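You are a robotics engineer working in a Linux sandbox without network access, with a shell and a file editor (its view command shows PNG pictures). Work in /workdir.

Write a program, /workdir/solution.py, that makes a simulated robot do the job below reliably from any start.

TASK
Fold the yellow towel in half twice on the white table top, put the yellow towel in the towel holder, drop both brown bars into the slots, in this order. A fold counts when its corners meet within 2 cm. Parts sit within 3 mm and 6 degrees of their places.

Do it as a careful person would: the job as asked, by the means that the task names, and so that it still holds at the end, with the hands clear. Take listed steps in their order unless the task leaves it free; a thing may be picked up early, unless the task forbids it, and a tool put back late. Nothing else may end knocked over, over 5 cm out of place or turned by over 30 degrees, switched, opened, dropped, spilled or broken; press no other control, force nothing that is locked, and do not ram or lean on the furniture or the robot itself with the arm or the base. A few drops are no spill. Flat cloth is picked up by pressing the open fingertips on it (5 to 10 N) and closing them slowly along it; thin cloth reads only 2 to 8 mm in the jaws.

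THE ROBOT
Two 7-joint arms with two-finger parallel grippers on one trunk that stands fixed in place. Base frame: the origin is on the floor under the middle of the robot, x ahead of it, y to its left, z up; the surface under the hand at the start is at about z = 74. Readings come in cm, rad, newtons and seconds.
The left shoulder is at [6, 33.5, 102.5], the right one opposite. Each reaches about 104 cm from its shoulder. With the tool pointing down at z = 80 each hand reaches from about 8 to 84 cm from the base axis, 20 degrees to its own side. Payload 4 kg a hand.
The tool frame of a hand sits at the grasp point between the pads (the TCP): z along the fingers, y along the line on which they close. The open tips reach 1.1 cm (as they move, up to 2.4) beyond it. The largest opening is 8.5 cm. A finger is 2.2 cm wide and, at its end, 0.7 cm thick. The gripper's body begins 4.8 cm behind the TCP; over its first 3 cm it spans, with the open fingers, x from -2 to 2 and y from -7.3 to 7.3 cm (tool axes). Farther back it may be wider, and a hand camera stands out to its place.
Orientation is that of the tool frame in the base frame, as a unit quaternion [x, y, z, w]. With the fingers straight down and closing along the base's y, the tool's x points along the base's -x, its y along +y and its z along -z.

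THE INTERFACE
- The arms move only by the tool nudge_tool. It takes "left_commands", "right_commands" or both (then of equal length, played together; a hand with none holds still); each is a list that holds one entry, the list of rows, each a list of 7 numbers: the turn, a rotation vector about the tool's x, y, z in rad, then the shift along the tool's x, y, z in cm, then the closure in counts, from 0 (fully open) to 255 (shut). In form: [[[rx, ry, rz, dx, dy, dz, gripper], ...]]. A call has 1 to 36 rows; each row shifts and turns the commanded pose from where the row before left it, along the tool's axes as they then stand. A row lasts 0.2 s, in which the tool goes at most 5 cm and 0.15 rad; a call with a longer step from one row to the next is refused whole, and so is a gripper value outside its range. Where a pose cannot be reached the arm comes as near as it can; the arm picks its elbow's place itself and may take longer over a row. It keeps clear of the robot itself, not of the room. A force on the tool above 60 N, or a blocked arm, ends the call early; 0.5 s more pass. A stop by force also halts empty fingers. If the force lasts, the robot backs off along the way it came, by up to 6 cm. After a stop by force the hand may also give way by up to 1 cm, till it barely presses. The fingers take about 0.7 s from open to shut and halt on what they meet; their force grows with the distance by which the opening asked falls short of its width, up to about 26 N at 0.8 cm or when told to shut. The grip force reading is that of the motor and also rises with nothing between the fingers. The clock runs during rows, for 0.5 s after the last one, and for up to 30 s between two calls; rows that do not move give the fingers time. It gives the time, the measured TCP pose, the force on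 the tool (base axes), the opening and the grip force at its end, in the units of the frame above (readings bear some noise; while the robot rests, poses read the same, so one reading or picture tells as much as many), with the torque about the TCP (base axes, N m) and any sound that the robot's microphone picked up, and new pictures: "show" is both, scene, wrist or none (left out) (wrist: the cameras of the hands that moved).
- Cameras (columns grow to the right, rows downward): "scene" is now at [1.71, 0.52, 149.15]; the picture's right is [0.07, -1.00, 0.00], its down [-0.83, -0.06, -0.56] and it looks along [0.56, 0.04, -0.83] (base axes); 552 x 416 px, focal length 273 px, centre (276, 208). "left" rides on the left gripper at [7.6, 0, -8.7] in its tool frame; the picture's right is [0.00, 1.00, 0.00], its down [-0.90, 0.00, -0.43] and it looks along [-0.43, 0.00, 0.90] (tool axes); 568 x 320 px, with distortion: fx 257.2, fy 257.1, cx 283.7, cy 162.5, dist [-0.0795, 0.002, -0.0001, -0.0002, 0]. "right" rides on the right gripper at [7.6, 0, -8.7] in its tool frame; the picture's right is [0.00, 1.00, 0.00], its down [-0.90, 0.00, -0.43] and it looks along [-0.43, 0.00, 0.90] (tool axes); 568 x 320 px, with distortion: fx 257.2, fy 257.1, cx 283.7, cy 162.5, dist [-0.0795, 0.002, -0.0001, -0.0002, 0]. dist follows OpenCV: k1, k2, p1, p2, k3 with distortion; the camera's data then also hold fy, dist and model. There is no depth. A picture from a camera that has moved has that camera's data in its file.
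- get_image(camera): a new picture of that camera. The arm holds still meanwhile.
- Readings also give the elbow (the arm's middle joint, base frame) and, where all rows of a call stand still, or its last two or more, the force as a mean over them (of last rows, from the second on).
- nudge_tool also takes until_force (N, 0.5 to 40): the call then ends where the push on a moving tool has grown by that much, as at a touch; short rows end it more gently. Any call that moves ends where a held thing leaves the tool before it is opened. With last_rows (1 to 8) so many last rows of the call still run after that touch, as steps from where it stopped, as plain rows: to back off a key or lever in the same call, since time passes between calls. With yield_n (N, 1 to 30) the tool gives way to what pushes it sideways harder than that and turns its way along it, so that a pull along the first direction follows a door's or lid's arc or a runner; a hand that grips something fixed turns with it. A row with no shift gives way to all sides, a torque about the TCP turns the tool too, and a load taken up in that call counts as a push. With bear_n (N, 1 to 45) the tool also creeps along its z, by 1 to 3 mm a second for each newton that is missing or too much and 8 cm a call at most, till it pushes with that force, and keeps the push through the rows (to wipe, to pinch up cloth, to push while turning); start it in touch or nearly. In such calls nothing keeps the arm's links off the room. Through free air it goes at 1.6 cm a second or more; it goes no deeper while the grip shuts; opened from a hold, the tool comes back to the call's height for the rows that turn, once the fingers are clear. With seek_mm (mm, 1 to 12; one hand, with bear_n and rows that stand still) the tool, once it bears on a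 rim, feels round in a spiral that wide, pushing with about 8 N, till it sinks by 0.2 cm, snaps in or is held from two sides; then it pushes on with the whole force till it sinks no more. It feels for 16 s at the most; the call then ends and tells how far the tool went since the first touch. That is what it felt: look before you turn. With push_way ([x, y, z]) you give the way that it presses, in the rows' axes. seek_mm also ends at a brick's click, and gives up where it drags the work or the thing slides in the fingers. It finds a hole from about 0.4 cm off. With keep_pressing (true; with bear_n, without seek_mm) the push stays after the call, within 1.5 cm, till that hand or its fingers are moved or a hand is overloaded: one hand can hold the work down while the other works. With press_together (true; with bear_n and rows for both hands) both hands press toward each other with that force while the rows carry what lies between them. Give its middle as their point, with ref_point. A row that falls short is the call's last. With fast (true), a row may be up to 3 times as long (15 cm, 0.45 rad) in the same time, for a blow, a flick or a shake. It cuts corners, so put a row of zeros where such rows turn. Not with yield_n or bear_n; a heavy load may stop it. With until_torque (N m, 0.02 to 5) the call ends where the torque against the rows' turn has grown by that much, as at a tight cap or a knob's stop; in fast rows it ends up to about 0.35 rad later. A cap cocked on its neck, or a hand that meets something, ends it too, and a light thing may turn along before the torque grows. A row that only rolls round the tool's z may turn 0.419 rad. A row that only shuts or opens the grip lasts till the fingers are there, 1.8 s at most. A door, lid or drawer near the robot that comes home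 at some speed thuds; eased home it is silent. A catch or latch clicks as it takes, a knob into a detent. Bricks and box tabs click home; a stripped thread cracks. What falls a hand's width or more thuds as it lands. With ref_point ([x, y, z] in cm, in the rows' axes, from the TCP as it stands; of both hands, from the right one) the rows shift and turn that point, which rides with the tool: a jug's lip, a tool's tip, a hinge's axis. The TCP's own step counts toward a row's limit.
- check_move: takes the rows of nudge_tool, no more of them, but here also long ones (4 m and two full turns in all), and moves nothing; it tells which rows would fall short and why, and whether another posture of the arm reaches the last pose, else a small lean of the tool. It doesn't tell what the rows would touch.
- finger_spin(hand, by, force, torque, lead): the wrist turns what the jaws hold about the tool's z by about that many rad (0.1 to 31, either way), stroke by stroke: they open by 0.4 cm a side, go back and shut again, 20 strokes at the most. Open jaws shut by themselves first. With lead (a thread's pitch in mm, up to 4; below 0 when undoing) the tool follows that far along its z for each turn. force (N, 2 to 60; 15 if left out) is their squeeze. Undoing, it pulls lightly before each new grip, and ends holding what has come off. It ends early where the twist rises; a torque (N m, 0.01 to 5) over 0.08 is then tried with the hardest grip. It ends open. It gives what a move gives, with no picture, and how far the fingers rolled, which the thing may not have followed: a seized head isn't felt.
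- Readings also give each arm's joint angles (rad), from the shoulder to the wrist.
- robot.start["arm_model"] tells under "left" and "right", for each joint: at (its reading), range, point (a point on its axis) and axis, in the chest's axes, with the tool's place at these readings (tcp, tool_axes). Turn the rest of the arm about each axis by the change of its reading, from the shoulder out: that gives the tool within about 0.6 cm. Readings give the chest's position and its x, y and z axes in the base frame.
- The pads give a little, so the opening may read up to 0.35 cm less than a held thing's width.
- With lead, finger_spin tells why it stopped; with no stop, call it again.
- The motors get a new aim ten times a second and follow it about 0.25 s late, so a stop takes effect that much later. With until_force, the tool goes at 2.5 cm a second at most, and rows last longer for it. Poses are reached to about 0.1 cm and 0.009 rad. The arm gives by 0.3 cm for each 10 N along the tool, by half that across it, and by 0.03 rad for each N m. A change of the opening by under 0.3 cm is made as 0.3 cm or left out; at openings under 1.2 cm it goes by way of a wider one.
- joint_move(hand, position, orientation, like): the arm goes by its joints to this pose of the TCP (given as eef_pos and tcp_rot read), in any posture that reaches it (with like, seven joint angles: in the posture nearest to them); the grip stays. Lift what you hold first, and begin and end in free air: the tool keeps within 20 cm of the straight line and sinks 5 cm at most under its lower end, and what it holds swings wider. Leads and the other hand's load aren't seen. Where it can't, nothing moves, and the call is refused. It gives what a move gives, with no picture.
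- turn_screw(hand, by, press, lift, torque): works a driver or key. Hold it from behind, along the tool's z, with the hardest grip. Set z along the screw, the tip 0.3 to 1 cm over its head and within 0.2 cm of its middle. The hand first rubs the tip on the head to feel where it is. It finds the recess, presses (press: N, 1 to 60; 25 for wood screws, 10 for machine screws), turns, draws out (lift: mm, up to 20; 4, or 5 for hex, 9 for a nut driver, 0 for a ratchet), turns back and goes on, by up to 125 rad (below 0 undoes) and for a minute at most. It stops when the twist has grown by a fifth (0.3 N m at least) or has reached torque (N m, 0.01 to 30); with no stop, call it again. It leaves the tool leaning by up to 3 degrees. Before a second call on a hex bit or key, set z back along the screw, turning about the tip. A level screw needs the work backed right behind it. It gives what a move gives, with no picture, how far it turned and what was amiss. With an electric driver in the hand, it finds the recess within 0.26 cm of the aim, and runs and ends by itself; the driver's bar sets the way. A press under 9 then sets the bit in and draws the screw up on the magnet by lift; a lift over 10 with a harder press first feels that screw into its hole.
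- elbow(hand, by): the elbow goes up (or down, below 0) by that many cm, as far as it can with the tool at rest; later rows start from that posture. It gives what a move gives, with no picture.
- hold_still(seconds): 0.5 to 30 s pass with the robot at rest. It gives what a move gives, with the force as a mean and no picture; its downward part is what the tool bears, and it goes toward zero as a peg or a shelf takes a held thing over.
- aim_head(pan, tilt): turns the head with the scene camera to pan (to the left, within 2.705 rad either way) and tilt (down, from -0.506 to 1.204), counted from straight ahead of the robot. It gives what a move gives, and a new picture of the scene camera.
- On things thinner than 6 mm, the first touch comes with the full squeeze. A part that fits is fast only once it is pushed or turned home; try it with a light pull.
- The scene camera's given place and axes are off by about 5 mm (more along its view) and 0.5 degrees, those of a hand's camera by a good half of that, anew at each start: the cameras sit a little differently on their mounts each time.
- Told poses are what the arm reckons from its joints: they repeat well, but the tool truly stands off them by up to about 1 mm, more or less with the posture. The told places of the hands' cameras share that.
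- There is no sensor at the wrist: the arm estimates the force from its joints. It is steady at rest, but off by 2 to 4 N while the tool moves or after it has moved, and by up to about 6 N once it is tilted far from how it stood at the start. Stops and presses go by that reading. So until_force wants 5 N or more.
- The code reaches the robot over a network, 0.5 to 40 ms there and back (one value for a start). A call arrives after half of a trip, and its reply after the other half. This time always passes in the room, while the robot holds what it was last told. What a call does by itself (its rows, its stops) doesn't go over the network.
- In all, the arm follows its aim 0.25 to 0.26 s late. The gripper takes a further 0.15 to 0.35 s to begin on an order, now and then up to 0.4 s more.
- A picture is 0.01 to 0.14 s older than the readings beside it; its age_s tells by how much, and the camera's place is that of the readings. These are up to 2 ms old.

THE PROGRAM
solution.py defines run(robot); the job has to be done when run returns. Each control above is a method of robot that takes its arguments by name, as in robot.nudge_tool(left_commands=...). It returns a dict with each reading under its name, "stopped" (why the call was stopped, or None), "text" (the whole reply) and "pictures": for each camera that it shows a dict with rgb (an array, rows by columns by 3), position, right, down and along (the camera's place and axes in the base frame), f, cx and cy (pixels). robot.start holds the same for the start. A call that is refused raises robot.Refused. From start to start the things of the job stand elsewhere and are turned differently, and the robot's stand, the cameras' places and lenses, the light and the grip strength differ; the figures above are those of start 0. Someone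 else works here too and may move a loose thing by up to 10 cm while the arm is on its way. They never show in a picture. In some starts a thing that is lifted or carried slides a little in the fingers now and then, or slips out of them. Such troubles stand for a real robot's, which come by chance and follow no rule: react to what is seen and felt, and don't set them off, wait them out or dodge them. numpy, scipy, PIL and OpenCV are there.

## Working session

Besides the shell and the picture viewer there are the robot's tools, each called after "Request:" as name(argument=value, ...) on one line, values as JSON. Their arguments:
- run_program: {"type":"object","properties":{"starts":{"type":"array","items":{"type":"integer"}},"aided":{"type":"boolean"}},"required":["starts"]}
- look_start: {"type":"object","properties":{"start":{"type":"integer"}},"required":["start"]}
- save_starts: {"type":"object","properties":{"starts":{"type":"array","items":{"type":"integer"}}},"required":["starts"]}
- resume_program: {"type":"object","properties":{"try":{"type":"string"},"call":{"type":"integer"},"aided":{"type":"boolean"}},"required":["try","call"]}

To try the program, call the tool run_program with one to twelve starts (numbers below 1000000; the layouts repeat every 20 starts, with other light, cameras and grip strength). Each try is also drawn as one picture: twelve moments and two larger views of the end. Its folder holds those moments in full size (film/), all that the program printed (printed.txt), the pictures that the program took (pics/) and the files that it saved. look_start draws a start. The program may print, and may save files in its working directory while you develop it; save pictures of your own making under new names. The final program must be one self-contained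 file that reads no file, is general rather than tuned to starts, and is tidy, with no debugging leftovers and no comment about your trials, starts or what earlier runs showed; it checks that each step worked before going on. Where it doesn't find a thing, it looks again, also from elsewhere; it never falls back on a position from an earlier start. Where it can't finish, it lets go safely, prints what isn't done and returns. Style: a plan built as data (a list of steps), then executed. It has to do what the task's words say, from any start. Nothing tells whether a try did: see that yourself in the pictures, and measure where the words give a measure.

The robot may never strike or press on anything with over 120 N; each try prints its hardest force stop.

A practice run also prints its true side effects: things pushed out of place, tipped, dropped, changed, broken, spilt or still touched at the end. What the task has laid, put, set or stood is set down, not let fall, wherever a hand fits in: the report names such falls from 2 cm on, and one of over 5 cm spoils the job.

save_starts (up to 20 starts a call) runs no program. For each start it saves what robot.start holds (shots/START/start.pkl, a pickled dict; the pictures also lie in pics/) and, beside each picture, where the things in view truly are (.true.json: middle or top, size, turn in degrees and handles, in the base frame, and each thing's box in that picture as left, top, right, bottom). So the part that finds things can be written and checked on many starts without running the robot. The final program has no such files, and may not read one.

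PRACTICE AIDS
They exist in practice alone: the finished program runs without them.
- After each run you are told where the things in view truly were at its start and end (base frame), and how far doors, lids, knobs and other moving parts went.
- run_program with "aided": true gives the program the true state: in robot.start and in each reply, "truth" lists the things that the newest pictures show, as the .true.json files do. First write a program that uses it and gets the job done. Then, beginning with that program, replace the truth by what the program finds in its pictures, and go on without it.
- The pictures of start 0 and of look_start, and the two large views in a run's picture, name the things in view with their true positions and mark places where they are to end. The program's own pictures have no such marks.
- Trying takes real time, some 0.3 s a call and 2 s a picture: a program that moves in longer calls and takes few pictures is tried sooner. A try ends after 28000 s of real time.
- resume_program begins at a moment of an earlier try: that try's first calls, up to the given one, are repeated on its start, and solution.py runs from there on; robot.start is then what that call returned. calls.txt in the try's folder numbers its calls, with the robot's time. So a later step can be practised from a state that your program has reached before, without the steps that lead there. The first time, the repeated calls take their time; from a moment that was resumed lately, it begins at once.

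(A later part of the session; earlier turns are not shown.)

Request:
run_program(starts=[310,311,312,313,314,315,316,317,318,319])

```text
start 310: the program ran to its end; ended at 411 s after 248 calls; force stops 0; side effects: none; picture: runs/148_start310/film.png
truly, at the start (base frame, cm): yellow towel middle [49.3, -10.2, 74.1], its own corners [[62.6, 11.5, 74.1], [33.4, 9.6, 74.1], [36.0, -31.7, 74.1], [65.3, -30.1, 74.1]], 100% lying open; white table top top [63.5, -31.5, 74.0], turned 90.0 degrees; towel holder top [49.0, 25.5, 74.8], turned 90.0 degrees; holder bar middle [46.4, -37.8, 75.0], turned -172.0 degrees; holder bar middle [46.1, -45.5, 75.0], turned -175.0 degrees; towel holder middle [49.0, 25.5, 77.0], turned -90.0 degrees; teal mailer left inner wall middle [43.5, -53.8, 74.1], turned to 0.0 degrees (shut 90.0, open 0.0); teal mailer left wall top middle [43.5, -56.7, 74.1], turned to 0.0 degrees (shut 90.0, open 0.0)
truly, at the end (base frame, cm): yellow towel middle [49.2, 24.5, 75.4], its own corners [[38.9, 31.2, 75.4], [39.1, 31.1, 74.9], [40.3, 32.5, 75.2], [39.3, 31.2, 75.2]], 25% lying open; white table top top [63.5, -31.5, 74.0], turned 90.0 degrees; towel holder top [48.9, 25.6, 74.8], turned 90.0 degrees; holder bar middle [54.9, 25.6, 79.0], turned 90.0 degrees; holder bar middle [42.9, 25.7, 79.0], turned 90.0 degrees; teal mailer left front ear middle [35.6, -60.4, 74.1], turned to -0.0 degrees (shut 90.0, open 0.0); teal mailer left wall top middle [43.5, -56.7, 74.1], turned to 0.0 degrees (shut 90.0, open 0.0); teal mailer left outer wall middle [43.5, -59.7, 74.1], turned to -0.0 degrees (shut 90.0, open 0.0); teal mailer left inner wall middle [43.5, -53.8, 74.1], turned to 0.0 degrees (shut 90.0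, open 0.0); teal mailer front wall middle [35.5, -71.0, 74.1], turned to 0.0 degrees (shut 90.0, open 0.0); teal mailer middle [43.5, -71.0, 74.1], turned -90.0 degrees; teal mailer left back ear middle [51.4, -60.4, 74.1], turned to 0.0 degrees (shut 90.0, open 0.0); teal mailer back wall middle [51.6, -71.0, 74.1], turned to -0.0 degrees (shut 90.0, open 0.0); teal mailer right front ear middle [35.6, -81.6, 74.1], turned to -0.0 degrees (shut 90.0, open 0.0); teal mailer left lid wing middle [59.6, -61.6, 74.1], turned to 0.0 degrees (shut 90.0, open 0.0); teal mailer right outer wall middle [43.5, -82.2, 74.1], turned to -0.0 degrees (shut 90.0, open 0.0)
truly, parts that move: teal mailer left inner wall turns from 90 (shut) to 0 (open) degrees: 0 at the start, 0 to 0 on the way, 0 at the end; teal mailer left wall top turns from 90 (shut) to 0 (open) degrees: 0 at the start, 0 to 0 on the way, 0 at the end; teal mailer left front ear turns from 90 (shut) to 0 (open) degrees: -0 at the start, -0 to -0 on the way, -0 at the end; teal mailer left outer wall turns from 90 (shut) to 0 (open) degrees: -0 at the start, -0 to -0 on the way, -0 at the end; teal mailer front wall turns from 90 (shut) to 0 (open) degrees: 0 at the start, 0 to 0 on the way, 0 at the end; teal mailer left back ear turns from 90 (shut) to 0 (open) degrees: 0 at the start, 0 to 0 on the way, 0 at the end; teal mailer back wall turns from 90 (shut) to 0 (open) degrees: -0 at the start, -0 to -0 on the way, -0 at the end; teal mailer right front ear turns from 90 (shut) to 0 (open) degrees: -0 at the start, -0 to -0 on the way, -0 at the end
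set the other bar into its slots: stopped in row 18 (right hand): the held thing left the tool; the commanded pose is now the measured one
Done.

start 311: the program ran to its end; ended at 385 s after 228 calls; force stops 0; side effects: none; picture: runs/148_start311/film.png
truly, at the start (base frame, cm): yellow towel middle [55.0, -1.5, 74.1], its own corners [[69.6, 19.3, 74.1], [40.4, 19.3, 74.1], [40.4, -22.1, 74.1], [69.7, -22.4, 74.1]], 99% lying open; white table top top [68.5, -21.5, 74.0], turned 90.0 degrees; towel holder top [54.0, 35.5, 74.8], turned 90.0 degrees; holder bar middle [62.4, -27.2, 75.0], turned -172.0 degrees; holder bar middle [55.7, -37.3, 75.0], turned -10.0 degrees; towel holder middle [54.0, 35.5, 77.0], turned -90.0 degrees; teal mailer left inner wall middle [48.5, -43.8, 74.1], turned to 0.0 degrees (shut 90.0, open 0.0); teal mailer left wall top middle [48.5, -46.7, 74.1], turned to 0.0 degrees (shut 90.0, open 0.0); teal mailer left outer wall middle [48.5, -49.7, 74.1], turned to -0.0 degrees (shut 90.0, open 0.0); teal mailer left back ear middle [56.4, -50.4, 74.1], turned to 0.0 degrees (shut 90.0, open 0.0); teal mailer left front ear middle [40.6, -50.4, 74.1], turned to -0.0 degrees (shut 90.0, open 0.0)
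truly, at the end (base frame, cm): yellow towel middle [54.4, 35.2, 75.7], its own corners [[44.2, 41.3, 75.4], [44.3, 41.1, 74.9], [44.4, 41.0, 75.1], [44.4, 41.2, 75.2]], 21% lying open; white table top top [68.5, -21.5, 74.0], turned 90.0 degrees; towel holder top [54.0, 35.5, 74.8], turned 90.0 degrees; holder bar middle [60.1, 35.4, 79.0], turned -90.0 degrees; holder bar middle [48.1, 35.5, 79.0], turned -90.0 degrees; teal mailer front wall middle [40.5, -61.0, 74.1], turned to 0.0 degrees (shut 90.0, open 0.0); teal mailer left front ear middle [40.6, -50.4, 74.1], turned to -0.0 degrees (shut 90.0, open 0.0); teal mailer middle [48.5, -61.0, 74.1], turned -90.0 degrees; teal mailer right front ear middle [40.6, -71.6, 74.1], turned to -0.0 degrees (shut 90.0, open 0.0); teal mailer left outer wall middle [48.5, -49.7, 74.1], turned to -0.0 degrees (shut 90.0, open 0.0); teal mailer left wall top middle [48.5, -46.7, 74.1], turned to 0.0 degrees (shut 90.0, open 0.0); teal mailer left inner wall middle [48.5, -43.8, 74.1], turned to 0.0 degrees (shut 90.0, open 0.0); teal mailer right outer wall middle [48.5, -72.2, 74.1], turned to -0.0 degrees (shut 90.0, open 0.0); teal mailer back wall middle [56.6, -61.0, 74.1], turned to -0.0 degrees (shut 90.0, open 0.0); teal mailer right wall top middle [48.5, -75.2, 74.1], turned to 0.0 degrees (shut 90.0, open 0.0); teal mailer left back ear middle [56.4, -50.4, 74.1], turned to 0.0 degrees (shut 90.0, open 0.0)
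truly, parts that move: teal mailer left inner wall turns from 90 (shut) to 0 (open) degrees: 0 at the start, 0 to 0 on the way, 0 at the end; teal mailer left wall top turns from 90 (shut) to 0 (open) degrees: 0 at the start, 0 to 0 on the way, 0 at the end; teal mailer left outer wall turns from 90 (shut) to 0 (open) degrees: -0 at the start, -0 to -0 on the way, -0 at the end; teal mailer left back ear turns from 90 (shut) to 0 (open) degrees: 0 at the start, 0 to 0 on the way, 0 at the end; teal mailer left front ear turns from 90 (shut) to 0 (open) degrees: -0 at the start, -0 to -0 on the way, -0 at the end; teal mailer front wall turns from 90 (shut) to 0 (open) degrees: 0 at the start, 0 to 0 on the way, 0 at the end; teal mailer right front ear turns from 90 (shut) to 0 (open) degrees: -0 at the start, -0 to -0 on the way, -0 at the end; teal mailer right outer wall turns from 90 (shut) to 0 (open) degrees: -0 at the start, -0 to -0 on the way, -0 at the end
Done.

start 312: the program ran to its end; ended at 376 s after 228 calls; force stops 0; side effects: none; picture: runs/148_start312/film.png
truly, at the start (base frame, cm): yellow towel middle [55.0, 3.5, 74.1], its own corners [[69.7, 24.3, 74.1], [40.4, 24.3, 74.1], [40.3, -17.1, 74.1], [69.6, -17.4, 74.1]], 99% lying open; white table top top [68.5, -16.5, 74.0], turned 90.0 degrees; towel holder top [54.0, 40.5, 74.8], turned 90.0 degrees; holder bar middle [62.2, -23.7, 75.0], turned 174.0 degrees; holder bar middle [50.9, -30.8, 75.0], turned 169.0 degrees; towel holder middle [54.0, 40.5, 77.0], turned -90.0 degrees; teal mailer left inner wall middle [48.5, -38.8, 74.1], turned to 0.0 degrees (shut 90.0, open 0.0); teal mailer left wall top middle [48.5, -41.8, 74.1], turned to 0.0 degrees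 (shut 90.0, open 0.0)
truly, at the end (base frame, cm): yellow towel middle [53.5, 40.0, 75.7], its own corners [[43.5, 46.3, 75.4], [43.4, 46.0, 74.9], [43.5, 46.0, 75.1], [43.9, 46.1, 75.3]], 21% lying open; white table top top [68.5, -16.5, 74.0], turned 90.0 degrees; towel holder top [54.0, 40.5, 74.8], turned 90.0 degrees; holder bar middle [60.0, 40.5, 79.0], turned 90.0 degrees; holder bar middle [48.1, 40.4, 79.0], turned 90.0 degrees; teal mailer front wall middle [40.5, -56.0, 74.1], turned to 0.0 degrees (shut 90.0, open 0.0); teal mailer right front ear middle [40.6, -66.6, 74.1], turned to -0.0 degrees (shut 90.0, open 0.0); teal mailer middle [48.5, -56.0, 74.1], turned -90.0 degrees; teal mailer left front ear middle [40.6, -45.4, 74.1], turned to -0.0 degrees (shut 90.0, open 0.0); teal mailer right outer wall middle [48.5, -67.3, 74.1], turned to -0.0 degrees (shut 90.0, open 0.0); teal mailer right wall top middle [48.5, -70.2, 74.1], turned to 0.0 degrees (shut 90.0, open 0.0); teal mailer left outer wall middle [48.5, -44.7, 74.1], turned to -0.0 degrees (shut 90.0, open 0.0); teal mailer right inner wall middle [48.5, -73.2, 74.1], turned to 0.0 degrees (shut 90.0, open 0.0); teal mailer left wall top middle [48.5, -41.8, 74.1], turned to 0.0 degrees (shut 90.0, open 0.0); teal mailer back wall middle [56.6, -56.0, 74.1], turned to -0.0 degrees (shut 90.0, open 0.0); teal mailer right back ear middle [56.4, -66.6, 74.1], turned to 0.0 degrees (shut 90.0, open 0.0)
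truly, parts that move: teal mailer left inner wall turns from 90 (shut) to 0 (open) degrees: 0 at the start, 0 to 0 on the way, 0 at the end; teal mailer left wall top turns from 90 (shut) to 0 (open) degrees: 0 at the start, 0 to 0 on the way, 0 at the end; teal mailer front wall turns from 90 (shut) to 0 (open) degrees: 0 at the start, 0 to 0 on the way, 0 at the end; teal mailer right front ear turns from 90 (shut) to 0 (open) degrees: -0 at the start, -0 to -0 on the way, -0 at the end; teal mailer left front ear turns from 90 (shut) to 0 (open) degrees: -0 at the start, -0 to -0 on the way, -0 at the end; teal mailer right outer wall turns from 90 (shut) to 0 (open) degrees: -0 at the start, -0 to -0 on the way, -0 at the end; teal mailer right wall top turns from 90 (shut) to 0 (open) degrees: 0 at the start, 0 to 0 on the way, 0 at the end; teal mailer left outer wall turns from 90 (shut) to 0 (open) degrees: -0 at the start, -0 to -0 on the way, -0 at the end
Done.

start 313: the program ran to its end; ended at 522 s after 345 calls; force stops 0; side effects: none; picture: runs/148_start313/film.png
truly, at the start (base frame, cm): yellow towel middle [55.1, -5.0, 74.1], its own corners [[71.3, 14.7, 74.1], [42.1, 16.8, 74.1], [39.0, -24.5, 74.1], [68.2, -26.9, 74.1]], 100% lying open; white table top top [63.5, -26.5, 74.0], turned 90.0 degrees; towel holder top [49.0, 30.5, 74.8], turned 90.0 degrees; holder bar middle [43.9, -32.1, 75.0], turned 178.0 degrees; holder bar middle [52.3, -42.3, 75.0], turned 153.0 degrees; towel holder middle [49.0, 30.5, 77.0], turned -90.0 degrees; teal mailer left inner wall middle [43.5, -48.8, 74.1], turned to 0.0 degrees (shut 90.0, open 0.0); teal mailer left wall top middle [43.5, -51.7, 74.1], turned to 0.0 degrees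 (shut 90.0, open 0.0); teal mailer left outer wall middle [43.5, -54.7, 74.1], turned to -0.0 degrees (shut 90.0, open 0.0); teal mailer left back ear middle [51.4, -55.4, 74.1], turned to 0.0 degrees (shut 90.0, open 0.0)
truly, at the end (base frame, cm): yellow towel middle [49.2, 30.2, 75.7], its own corners [[39.0, 36.5, 75.4], [39.2, 36.2, 74.9], [39.3, 36.2, 75.1], [39.3, 36.3, 75.2]], 20% lying open; white table top top [63.5, -26.5, 74.0], turned 90.0 degrees; towel holder top [49.0, 30.5, 74.8], turned 90.0 degrees; holder bar middle [55.0, 30.6, 79.0], turned 90.0 degrees; holder bar middle [43.0, 30.5, 79.0], turned 90.0 degrees; teal mailer left front ear middle [35.6, -55.4, 74.1], turned to -0.0 degrees (shut 90.0, open 0.0); teal mailer front wall middle [35.5, -66.0, 74.1], turned to 0.0 degrees (shut 90.0, open 0.0); teal mailer left outer wall middle [43.5, -54.7, 74.1], turned to -0.0 degrees (shut 90.0, open 0.0); teal mailer left wall top middle [43.5, -51.7, 74.1], turned to 0.0 degrees (shut 90.0, open 0.0); teal mailer middle [43.5, -66.0, 74.1], turned -90.0 degrees; teal mailer left inner wall middle [43.5, -48.8, 74.1], turned to 0.0 degrees (shut 90.0, open 0.0); teal mailer left back ear middle [51.4, -55.4, 74.1], turned to 0.0 degrees (shut 90.0, open 0.0); teal mailer back wall middle [51.6, -66.0, 74.1], turned to -0.0 degrees (shut 90.0, open 0.0); teal mailer right front ear middle [35.6, -76.6, 74.1], turned to -0.0 degrees (shut 90.0, open 0.0); teal mailer right outer wall middle [43.5, -77.2, 74.1], turned to -0.0 degrees (shut 90.0, open 0.0); teal mailer right wall top middle [43.5, -80.2, 74.1], turned to 0.0 degrees (shut 90.0, open 0.0)
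truly, parts that move: teal mailer left inner wall turns from 90 (shut) to 0 (open) degrees: 0 at the start, 0 to 0 on the way, 0 at the end; teal mailer left wall top turns from 90 (shut) to 0 (open) degrees: 0 at the start, 0 to 0 on the way, 0 at the end; teal mailer left outer wall turns from 90 (shut) to 0 (open) degrees: -0 at the start, -0 to -0 on the way, -0 at the end; teal mailer left back ear turns from 90 (shut) to 0 (open) degrees: 0 at the start, 0 to 0 on the way, 0 at the end; teal mailer left front ear turns from 90 (shut) to 0 (open) degrees: -0 at the start, -0 to -0 on the way, -0 at the end; teal mailer front wall turns from 90 (shut) to 0 (open) degrees: 0 at the start, 0 to 0 on the way, 0 at the end; teal mailer back wall turns from 90 (shut) to 0 (open) degrees: -0 at the start, -0 to -0 on the way, -0 at the end; teal mailer right outer wall turns from 90 (shut) to 0 (open) degrees: -0 at the start, -0 to -0 on the way, -0 at the end
set one bar into its slots: stopped in row 9 (right hand): the held thing left the tool; the commanded pose is now the measured one
set one bar into its slots: stopped in row 6 (left hand): the held thing left the tool; the commanded pose is now the measured one
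set one bar into its slots: the bar is not in the fingers
set the other bar into its slots: stopped in row 19 (right hand): the held thing left the tool; the commanded pose is now the measured one
Done.

start 314: the program ran to its end; ended at 384 s after 217 calls; force stops 0; side effects: none; picture: runs/148_start314/film.png
truly, at the start (base frame, cm): yellow towel middle [55.0, -1.2, 74.1], its own corners [[72.2, 17.6, 74.1], [43.1, 21.3, 74.1], [37.9, -19.8, 74.1], [66.9, -23.7, 74.1]], 100% lying open; white table top top [63.5, -21.5, 74.0], turned 90.0 degrees; towel holder top [49.0, 35.5, 74.8], turned 90.0 degrees; holder bar middle [47.3, -28.1, 75.0], turned -175.0 degrees; holder bar middle [59.0, -37.7, 75.0], turned 164.0 degrees; towel holder middle [49.0, 35.5, 77.0], turned -90.0 degrees; teal mailer left inner wall middle [43.5, -43.8, 74.1], turned to 0.0 degrees (shut 90.0, open 0.0)
truly, at the end (base frame, cm): yellow towel middle [49.3, 34.8, 75.5], its own corners [[39.1, 41.4, 75.4], [39.2, 41.2, 74.9], [39.4, 41.1, 75.1], [39.4, 41.3, 75.2]], 23% lying open; white table top top [63.5, -21.5, 74.0], turned 90.0 degrees; towel holder top [49.0, 35.5, 74.8], turned 90.0 degrees; holder bar middle [54.9, 35.5, 79.0], turned 90.0 degrees; holder bar middle [43.0, 35.6, 79.0], turned 90.0 degrees; teal mailer front wall middle [35.5, -61.0, 74.1], turned to 0.0 degrees (shut 90.0, open 0.0); teal mailer left front ear middle [35.6, -50.4, 74.1], turned to -0.0 degrees (shut 90.0, open 0.0); teal mailer middle [43.5, -61.0, 74.1], turned -90.0 degrees; teal mailer left outer wall middle [43.5, -49.7, 74.1], turned to -0.0 degrees (shut 90.0, open 0.0); teal mailer left wall top middle [43.5, -46.7, 74.1], turned to 0.0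 degrees (shut 90.0, open 0.0); teal mailer right front ear middle [35.6, -71.6, 74.1], turned to -0.0 degrees (shut 90.0, open 0.0); teal mailer back wall middle [51.6, -61.0, 74.1], turned to -0.0 degrees (shut 90.0, open 0.0); teal mailer left inner wall middle [43.5, -43.8, 74.1], turned to 0.0 degrees (shut 90.0, open 0.0); teal mailer right outer wall middle [43.5, -72.2, 74.1], turned to -0.0 degrees (shut 90.0, open 0.0); teal mailer left back ear middle [51.4, -50.4, 74.1], turned to 0.0 degrees (shut 90.0, open 0.0); teal mailer right wall top middle [43.5, -75.2, 74.1], turned to 0.0 degrees (shut 90.0, open 0.0)
truly, parts that move: teal mailer left inner wall turns from 90 (shut) to 0 (open) degrees: 0 at the start, 0 to 0 on the way, 0 at the end; teal mailer front wall turns from 90 (shut) to 0 (open) degrees: 0 at the start, 0 to 0 on the way, 0 at the end; teal mailer left front ear turns from 90 (shut) to 0 (open) degrees: -0 at the start, -0 to -0 on the way, -0 at the end; teal mailer left outer wall turns from 90 (shut) to 0 (open) degrees: -0 at the start, -0 to -0 on the way, -0 at the end; teal mailer left wall top turns from 90 (shut) to 0 (open) degrees: 0 at the start, 0 to 0 on the way, 0 at the end; teal mailer back wall turns from 90 (shut) to 0 (open) degrees: -0 at the start, -0 to -0 on the way, -0 at the end; teal mailer right outer wall turns from 90 (shut) to 0 (open) degrees: -0 at the start, -0 to -0 on the way, -0 at the end; teal mailer left back ear turns from 90 (shut) to 0 (open) degrees: 0 at the start, 0 to 0 on the way, 0 at the end
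Done.

start 315: the program ran to its end; ended at 379 s after 219 calls; force stops 0; side effects: none; picture: runs/148_start315/film.png
truly, at the start (base frame, cm): yellow towel middle [53.8, 6.5, 74.1], its own corners [[68.4, 27.3, 74.1], [39.2, 27.3, 74.1], [39.2, -14.1, 74.1], [68.5, -14.4, 74.1]], 100% lying open; white table top top [63.5, -16.5, 74.0], turned 90.0 degrees; towel holder top [49.0, 40.5, 74.8], turned 90.0 degrees; holder bar middle [49.8, -19.5, 75.0], turned -179.0 degrees; holder bar middle [53.5, -28.3, 75.0], turned 12.0 degrees; towel holder middle [49.0, 40.5, 77.0], turned -90.0 degrees; teal mailer left inner wall middle [43.5, -38.8, 74.1], turned to 0.0 degrees (shut 90.0, open 0.0); teal mailer left wall top middle [43.5, -41.8, 74.1], turned to 0.0 degrees (shut 90.0, open 0.0); teal mailer left back ear middle [51.4, -45.4, 74.1], turned to 0.0 degrees (shut 90.0, open 0.0); teal mailer left outer wall middle [43.5, -44.7, 74.1], turned to -0.0 degrees (shut 90.0, open 0.0); teal mailer left lid wing middle [59.6, -46.6, 74.1], turned to 0.0 degrees (shut 90.0, open 0.0); teal mailer left front ear middle [35.6, -45.4, 74.1], turned to -0.0 degrees (shut 90.0, open 0.0)
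truly, at the end (base frame, cm): yellow towel middle [48.8, 39.4, 75.3], its own corners [[39.0, 46.5, 75.4], [38.7, 46.1, 74.9], [38.8, 46.3, 75.0], [39.1, 46.3, 75.2]], 25% lying open; white table top top [63.5, -16.5, 74.0], turned 90.0 degrees; towel holder top [49.0, 40.5, 74.8], turned 90.0 degrees; holder bar middle [55.0, 40.4, 79.0], turned 90.0 degrees; holder bar middle [43.0, 40.5, 79.0], turned 90.0 degrees; teal mailer front wall middle [35.5, -56.0, 74.1], turned to 0.0 degrees (shut 90.0, open 0.0); teal mailer middle [43.5, -56.0, 74.1], turned -90.0 degrees; teal mailer right front ear middle [35.6, -66.6, 74.1], turned to -0.0 degrees (shut 90.0, open 0.0); teal mailer right outer wall middle [43.5, -67.3, 74.1], turned to -0.0 degrees (shut 90.0, open 0.0); teal mailer left front ear middle [35.6, -45.4, 74.1], turned to -0.0 degrees (shut 90.0, open 0.0); teal mailer right wall top middle [43.5, -70.2, 74.1], turned to 0.0 degrees (shut 90.0, open 0.0); teal mailer left outer wall middle [43.5, -44.7, 74.1], turned to -0.0 degrees (shut 90.0, open 0.0); teal mailer back wall middle [51.6, -56.0, 74.1], turned to -0.0 degrees (shut 90.0, open 0.0); teal mailer right inner wall middle [43.5, -73.2, 74.1], turned to 0.0 degrees (shut 90.0, open 0.0); teal mailer right back ear middle [51.4, -66.6, 74.1], turned to 0.0 degrees (shut 90.0, open 0.0); teal mailer left wall top middle [43.5, -41.8, 74.1], turned to 0.0 degrees (shut 90.0, open 0.0)
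truly, parts that move: teal mailer left inner wall turns from 90 (shut) to 0 (open) degrees: 0 at the start, 0 to 0 on the way, 0 at the end; teal mailer left wall top turns from 90 (shut) to 0 (open) degrees: 0 at the start, 0 to 0 on the way, 0 at the end; teal mailer left back ear turns from 90 (shut) to 0 (open) degrees: 0 at the start, 0 to 0 on the way, 0 at the end; teal mailer left outer wall turns from 90 (shut) to 0 (open) degrees: -0 at the start, -0 to -0 on the way, -0 at the end; teal mailer left lid wing turns from 90 (shut) to 0 (open) degrees: 0 at the start, 0 to 0 on the way, 0 at the end; teal mailer left front ear turns from 90 (shut) to 0 (open) degrees: -0 at the start, -0 to -0 on the way, -0 at the end; teal mailer front wall turns from 90 (shut) to 0 (open) degrees: 0 at the start, 0 to 0 on the way, 0 at the end; teal mailer right front ear turns from 90 (shut) to 0 (open) degrees: -0 at the start, -0 to -0 on the way, -0 at the end
Done.

start 316: the program ran to its end; ended at 478 s after 300 calls; force stops 0; side effects: none; picture: runs/148_start316/film.png
truly, at the start (base frame, cm): yellow towel middle [43.5, 0.1, 74.1], its own corners [[58.2, 20.9, 74.1], [28.9, 20.9, 74.1], [28.8, -20.4, 74.1], [58.1, -20.8, 74.1]], 99% lying open; white table top top [58.5, -21.5, 74.0], turned 90.0 degrees; towel holder top [44.0, 35.5, 74.8], turned 90.0 degrees; holder bar middle [53.2, -25.1, 75.0], turned 180.0 degrees; holder bar middle [56.6, -37.9, 75.0], turned 20.0 degrees; towel holder middle [44.0, 35.5, 77.0], turned -90.0 degrees; teal mailer left inner wall middle [38.5, -43.8, 74.1], turned to 0.0 degrees (shut 90.0, open 0.0); teal mailer left wall top middle [38.5, -46.7, 74.1], turned to 0.0 degrees (shut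 90.0, open 0.0); teal mailer left back ear middle [46.4, -50.4, 74.1], turned to 0.0 degrees (shut 90.0, open 0.0); teal mailer left outer wall middle [38.5, -49.7, 74.1], turned to -0.0 degrees (shut 90.0, open 0.0); teal mailer left lid wing middle [54.6, -51.6, 74.1], turned to 0.0 degrees (shut 90.0, open 0.0)
truly, at the end (base frame, cm): yellow towel middle [44.3, 34.7, 75.5], its own corners [[34.2, 41.4, 75.4], [34.3, 41.1, 74.9], [34.5, 41.2, 75.1], [34.5, 41.3, 75.2]], 23% lying open; white table top top [58.5, -21.5, 74.0], turned 90.0 degrees; towel holder top [44.0, 35.5, 74.8], turned 90.0 degrees; holder bar middle [50.0, 35.5, 79.0], turned 90.0 degrees; holder bar middle [38.0, 35.5, 79.0], turned 90.0 degrees; teal mailer middle [38.5, -61.0, 74.1], turned -90.0 degrees; teal mailer front wall middle [30.5, -61.0, 74.1], turned to 0.0 degrees (shut 90.0, open 0.0); teal mailer left outer wall middle [38.5, -49.7, 74.1], turned to -0.0 degrees (shut 90.0, open 0.0); teal mailer left front ear middle [30.6, -50.4, 74.1], turned to -0.0 degrees (shut 90.0, open 0.0); teal mailer back wall middle [46.6, -61.0, 74.1], turned to -0.0 degrees (shut 90.0, open 0.0); teal mailer left wall top middle [38.5, -46.7, 74.1], turned to 0.0 degrees (shut 90.0, open 0.0); teal mailer left back ear middle [46.4, -50.4, 74.1], turned to 0.0 degrees (shut 90.0, open 0.0); teal mailer left inner wall middle [38.5, -43.8, 74.1], turned to 0.0 degrees (shut 90.0, open 0.0); teal mailer right outer wall middle [38.5, -72.2, 74.1], turned to -0.0 degrees (shut 90.0, open 0.0); teal mailer right front ear middle [30.6, -71.6, 74.1], turned to -0.0 degrees (shut 90.0, open 0.0); teal mailer right back ear middle [46.4, -71.6, 74.1], turned to 0.0 degrees (shut 90.0, open 0.0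)
truly, parts that move: teal mailer left inner wall turns from 90 (shut) to 0 (open) degrees: 0 at the start, 0 to 0 on the way, 0 at the end; teal mailer left wall top turns from 90 (shut) to 0 (open) degrees: 0 at the start, 0 to 0 on the way, 0 at the end; teal mailer left back ear turns from 90 (shut) to 0 (open) degrees: 0 at the start, 0 to 0 on the way, 0 at the end; teal mailer left outer wall turns from 90 (shut) to 0 (open) degrees: -0 at the start, -0 to -0 on the way, -0 at the end; teal mailer left lid wing turns from 90 (shut) to 0 (open) degrees: 0 at the start, 0 to 0 on the way, 0 at the end; teal mailer front wall turns from 90 (shut) to 0 (open) degrees: 0 at the start, 0 to 0 on the way, 0 at the end; teal mailer left front ear turns from 90 (shut) to 0 (open) degrees: -0 at the start, -0 to -0 on the way, -0 at the end; teal mailer back wall turns from 90 (shut) to 0 (open) degrees: -0 at the start, -0 to -0 on the way, -0 at the end
set one bar into its slots: stopped in row 4 (right hand): the held thing left the tool; the commanded pose is now the measured one
set one bar into its slots: stopped in row 14 (right hand): the held thing left the tool; the commanded pose is now the measured one
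set the other bar into its slots: stopped in row 6 (left hand): the held thing left the tool; the commanded pose is now the measured one
Done.

start 317: the program ran to its end; ended at 362 s after 216 calls; force stops 0; side effects: none; picture: runs/148_start317/film.png
truly, at the start (base frame, cm): yellow towel middle [51.5, -1.2, 74.1], its own corners [[61.2, 22.4, 74.1], [32.8, 15.8, 74.1], [41.8, -24.5, 74.1], [70.4, -18.3, 74.1]], 100% lying open; white table top top [58.5, -21.5, 74.0], turned 90.0 degrees; towel holder top [44.0, 35.5, 74.8], turned 90.0 degrees; holder bar middle [52.3, -28.2, 75.0], turned 177.0 degrees; holder bar middle [44.3, -38.1, 75.0], turned 167.0 degrees; towel holder middle [44.0, 35.5, 77.0], turned -90.0 degrees; teal mailer left inner wall middle [38.5, -43.8, 74.1], turned to 0.0 degrees (shut 90.0, open 0.0); teal mailer left wall top middle [38.5, -46.7, 74.1], turned to 0.0 degrees (shut 90.0, open 0.0); teal mailer left back ear middle [46.4, -50.4, 74.1], turned to 0.0 degrees (shut 90.0, open 0.0); teal mailer left outer wall middle [38.5, -49.7, 74.1], turned to -0.0 degrees (shut 90.0, open 0.0); teal mailer left lid wing middle [54.6, -51.6, 74.1], turned to 0.0 degrees (shut 90.0, open 0.0); teal mailer left front ear middle [30.6, -50.4, 74.1], turned to -0.0 degrees (shut 90.0, open 0.0)
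truly, at the end (base frame, cm): yellow towel middle [44.4, 35.0, 75.7], its own corners [[34.2, 41.4, 75.4], [34.4, 41.0, 74.9], [34.6, 41.1, 75.1], [34.6, 41.2, 75.2]], 21% lying open; white table top top [58.5, -21.5, 74.0], turned 90.0 degrees; towel holder top [43.9, 35.5, 74.8], turned 90.0 degrees; holder bar middle [49.9, 35.6, 79.0], turned 90.0 degrees; holder bar middle [37.9, 35.5, 79.0], turned 90.0 degrees; teal mailer middle [38.5, -61.0, 74.1], turned -90.0 degrees; teal mailer front wall middle [30.5, -61.0, 74.1], turned to 0.0 degrees (shut 90.0, open 0.0); teal mailer left outer wall middle [38.5, -49.7, 74.1], turned to -0.0 degrees (shut 90.0, open 0.0); teal mailer left front ear middle [30.6, -50.4, 74.1], turned to -0.0 degrees (shut 90.0, open 0.0); teal mailer back wall middle [46.6, -61.0, 74.1], turned to -0.0 degrees (shut 90.0, open 0.0); teal mailer left wall top middle [38.5, -46.7, 74.1], turned to 0.0 degrees (shut 90.0, open 0.0); teal mailer left back ear middle [46.4, -50.4, 74.1], turned to 0.0 degrees (shut 90.0, open 0.0); teal mailer left inner wall middle [38.5, -43.8, 74.1], turned to 0.0 degrees (shut 90.0, open 0.0); teal mailer right outer wall middle [38.5, -72.2, 74.1], turned to -0.0 degrees (shut 90.0, open 0.0); teal mailer right front ear middle [30.6, -71.6, 74.1], turned to -0.0 degrees (shut 90.0, open 0.0); teal mailer right back ear middle [46.4, -71.6, 74.1], turned to 0.0 degrees (shut 90.0, open 0.0)
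truly, parts that move: teal mailer left inner wall turns from 90 (shut) to 0 (open) degrees: 0 at the start, 0 to 0 on the way, 0 at the end; teal mailer left wall top turns from 90 (shut) to 0 (open) degrees: 0 at the start, 0 to 0 on the way, 0 at the end; teal mailer left back ear turns from 90 (shut) to 0 (open) degrees: 0 at the start, 0 to 0 on the way, 0 at the end; teal mailer left outer wall turns from 90 (shut) to 0 (open) degrees: -0 at the start, -0 to -0 on the way, -0 at the end; teal mailer left lid wing turns from 90 (shut) to 0 (open) degrees: 0 at the start, 0 to 0 on the way, 0 at the end; teal mailer left front ear turns from 90 (shut) to 0 (open) degrees: -0 at the start, -0 to -0 on the way, -0 at the end; teal mailer front wall turns from 90 (shut) to 0 (open) degrees: 0 at the start, 0 to 0 on the way, 0 at the end; teal mailer back wall turns from 90 (shut) to 0 (open) degrees: -0 at the start, -0 to -0 on the way, -0 at the end
Done.

start 318: the program ran to its end; ended at 453 s after 268 calls; force stops 0; side effects: none; picture: runs/148_start318/film.png
truly, at the start (base frame, cm): yellow towel middle [38.2, 4.9, 74.1], its own corners [[54.9, 24.1, 74.1], [25.8, 27.1, 74.1], [21.5, -14.0, 74.1], [50.6, -17.4, 74.1]], 100% lying open; white table top top [53.5, -16.5, 74.0], turned 90.0 degrees; towel holder top [39.0, 40.5, 74.8], turned 90.0 degrees; holder bar middle [48.7, -23.0, 75.0], turned 176.0 degrees; holder bar middle [47.7, -30.1, 75.0], turned -177.0 degrees; towel holder middle [39.0, 40.5, 77.0], turned -90.0 degrees; teal mailer left inner wall middle [33.5, -38.8, 74.1], turned to 0.0 degrees (shut 90.0, open 0.0)
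truly, at the end (base frame, cm): yellow towel middle [38.7, 40.2, 75.7], its own corners [[28.3, 46.2, 75.6], [28.1, 45.5, 74.9], [28.3, 45.6, 75.1], [28.6, 45.9, 75.2]], 23% lying open; white table top top [53.5, -16.5, 74.0], turned 90.0 degrees; towel holder top [39.0, 40.3, 74.8], turned 90.0 degrees; holder bar middle [45.1, 40.2, 79.0], turned 90.0 degrees; holder bar middle [33.0, 40.4, 79.0], turned 90.0 degrees; teal mailer middle [33.5, -56.0, 74.1], turned -90.0 degrees; teal mailer back wall middle [41.6, -56.0, 74.1], turned to -0.0 degrees (shut 90.0, open 0.0); teal mailer right outer wall middle [33.5, -67.3, 74.1], turned to -0.0 degrees (shut 90.0, open 0.0); teal mailer right back ear middle [41.4, -66.6, 74.1], turned to 0.0 degrees (shut 90.0, open 0.0); teal mailer front wall middle [25.5, -56.0, 74.1], turned to 0.0 degrees (shut 90.0, open 0.0); teal mailer right wall top middle [33.5, -70.2, 74.1], turned to 0.0 degrees (shut 90.0, open 0.0); teal mailer left outer wall middle [33.5, -44.7, 74.1], turned to -0.0 degrees (shut 90.0, open 0.0); teal mailer lid middle [49.4, -56.0, 74.1], turned to -0.0 degrees (shut 90.0, open 0.0); teal mailer right front ear middle [25.6, -66.6, 74.1], turned to -0.0 degrees (shut 90.0, open 0.0); teal mailer left back ear middle [41.4, -45.4, 74.1], turned to 0.0 degrees (shut 90.0, open 0.0); teal mailer right lid wing middle [49.6, -65.4, 74.1], turned to 0.0 degrees (shut 90.0, open 0.0)
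truly, parts that move: teal mailer left inner wall turns from 90 (shut) to 0 (open) degrees: 0 at the start, 0 to 0 on the way, 0 at the end; teal mailer back wall turns from 90 (shut) to 0 (open) degrees: -0 at the start, -0 to -0 on the way, -0 at the end; teal mailer front wall turns from 90 (shut) to 0 (open) degrees: 0 at the start, 0 to 0 on the way, 0 at the end; teal mailer left outer wall turns from 90 (shut) to 0 (open) degrees: -0 at the start, -0 to -0 on the way, -0 at the end; teal mailer lid turns from 90 (shut) to 0 (open) degrees: -0 at the start, -0 to -0 on the way, -0 at the end; teal mailer left back ear turns from 90 (shut) to 0 (open) degrees: 0 at the start, 0 to 0 on the way, 0 at the end; teal mailer right lid wing turns from 90 (shut) to 0 (open) degrees: 0 at the start, 0 to 0 on the way, 0 at the end; teal mailer left front ear turns from 90 (shut) to 0 (open) degrees: -0 at the start, -0 to -0 on the way, -0 at the end
set one bar into its slots: the bar is not in the fingers
Done.

start 319: the program ran to its end; ended at 368 s after 222 calls; force stops 0; side effects: none; picture: runs/148_start319/film.png
truly, at the start (base frame, cm): yellow towel middle [51.5, -7.7, 74.1], its own corners [[64.4, 14.3, 74.1], [35.2, 11.8, 74.1], [38.6, -29.4, 74.1], [67.8, -27.3, 74.1]], 100% lying open; white table top top [68.5, -26.5, 74.0], turned 90.0 degrees; towel holder top [54.0, 30.5, 74.8], turned 90.0 degrees; holder bar middle [63.5, -36.1, 75.0], turned 171.0 degrees; holder bar middle [63.6, -43.4, 75.0], turned -178.0 degrees; teal mailer left inner wall middle [48.5, -48.8, 74.1], turned to 0.0 degrees (shut 90.0, open 0.0); teal mailer left wall top middle [48.5, -51.7, 74.1], turned to 0.0 degrees (shut 90.0, open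 0.0); teal mailer left back ear middle [56.4, -55.4, 74.1], turned to 0.0 degrees (shut 90.0, open 0.0); teal mailer left outer wall middle [48.5, -54.7, 74.1], turned to -0.0 degrees (shut 90.0, open 0.0); teal mailer left lid wing middle [64.6, -56.6, 74.1], turned to 0.0 degrees (shut 90.0, open 0.0); teal mailer left front ear middle [40.6, -55.4, 74.1], turned to -0.0 degrees (shut 90.0, open 0.0); towel holder middle [54.0, 30.5, 77.0], turned -90.0 degrees; teal mailer back wall middle [56.6, -66.0, 74.1], turned to -0.0 degrees (shut 90.0, open 0.0); teal mailer middle [48.5, -66.0, 74.1], turned -90.0 degrees; teal mailer lid middle [64.5, -66.0, 74.1], turned to -0.0 degrees (shut 90.0, open 0.0)
truly, at the end (base frame, cm): yellow towel middle [54.2, 30.0, 75.6], its own corners [[44.2, 36.4, 75.4], [44.2, 36.1, 74.9], [44.4, 36.1, 75.1], [44.5, 36.3, 75.2]], 22% lying open; white table top top [68.5, -26.5, 74.0], turned 90.0 degrees; towel holder top [54.0, 30.5, 74.8], turned 90.0 degrees; holder bar middle [60.0, 30.6, 79.0], turned 90.0 degrees; holder bar middle [48.0, 30.5, 79.0], turned 90.0 degrees; teal mailer left front ear middle [40.6, -55.4, 74.1], turned to -0.0 degrees (shut 90.0, open 0.0); teal mailer front wall middle [40.5, -66.0, 74.1], turned to 0.0 degrees (shut 90.0, open 0.0); teal mailer left outer wall middle [48.5, -54.7, 74.1], turned to -0.0 degrees (shut 90.0, open 0.0); teal mailer left wall top middle [48.5, -51.7, 74.1], turned to 0.0 degrees (shut 90.0, open 0.0); teal mailer middle [48.5, -66.0, 74.1], turned -90.0 degrees; teal mailer left inner wall middle [48.5, -48.8, 74.1], turned to 0.0 degrees (shut 90.0, open 0.0); teal mailer right front ear middle [40.6, -76.6, 74.1], turned to -0.0 degrees (shut 90.0, open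 0.0); teal mailer left back ear middle [56.4, -55.4, 74.1], turned to 0.0 degrees (shut 90.0, open 0.0); teal mailer back wall middle [56.6, -66.0, 74.1], turned to -0.0 degrees (shut 90.0, open 0.0); teal mailer right outer wall middle [48.5, -77.2, 74.1], turned to -0.0 degrees (shut 90.0, open 0.0); teal mailer right wall top middle [48.5, -80.2, 74.1], turned to 0.0 degrees (shut 90.0, open 0.0)
truly, parts that move: teal mailer left inner wall turns from 90 (shut) to 0 (open) degrees: 0 at the start, 0 to 0 on the way, 0 at the end; teal mailer left wall top turns from 90 (shut) to 0 (open) degrees: 0 at the start, 0 to 0 on the way, 0 at the end; teal mailer left back ear turns from 90 (shut) to 0 (open) degrees: 0 at the start, 0 to 0 on the way, 0 at the end; teal mailer left outer wall turns from 90 (shut) to 0 (open) degrees: -0 at the start, -0 to -0 on the way, -0 at the end; teal mailer left lid wing turns from 90 (shut) to 0 (open) degrees: 0 at the start, 0 to 0 on the way, 0 at the end; teal mailer left front ear turns from 90 (shut) to 0 (open) degrees: -0 at the start, -0 to -0 on the way, -0 at the end; teal mailer back wall turns from 90 (shut) to 0 (open) degrees: -0 at the start, -0 to -0 on the way, -0 at the end; teal mailer lid turns from 90 (shut) to 0 (open) degrees: -0 at the start, -0 to -0 on the way, -0 at the end
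Done.
```

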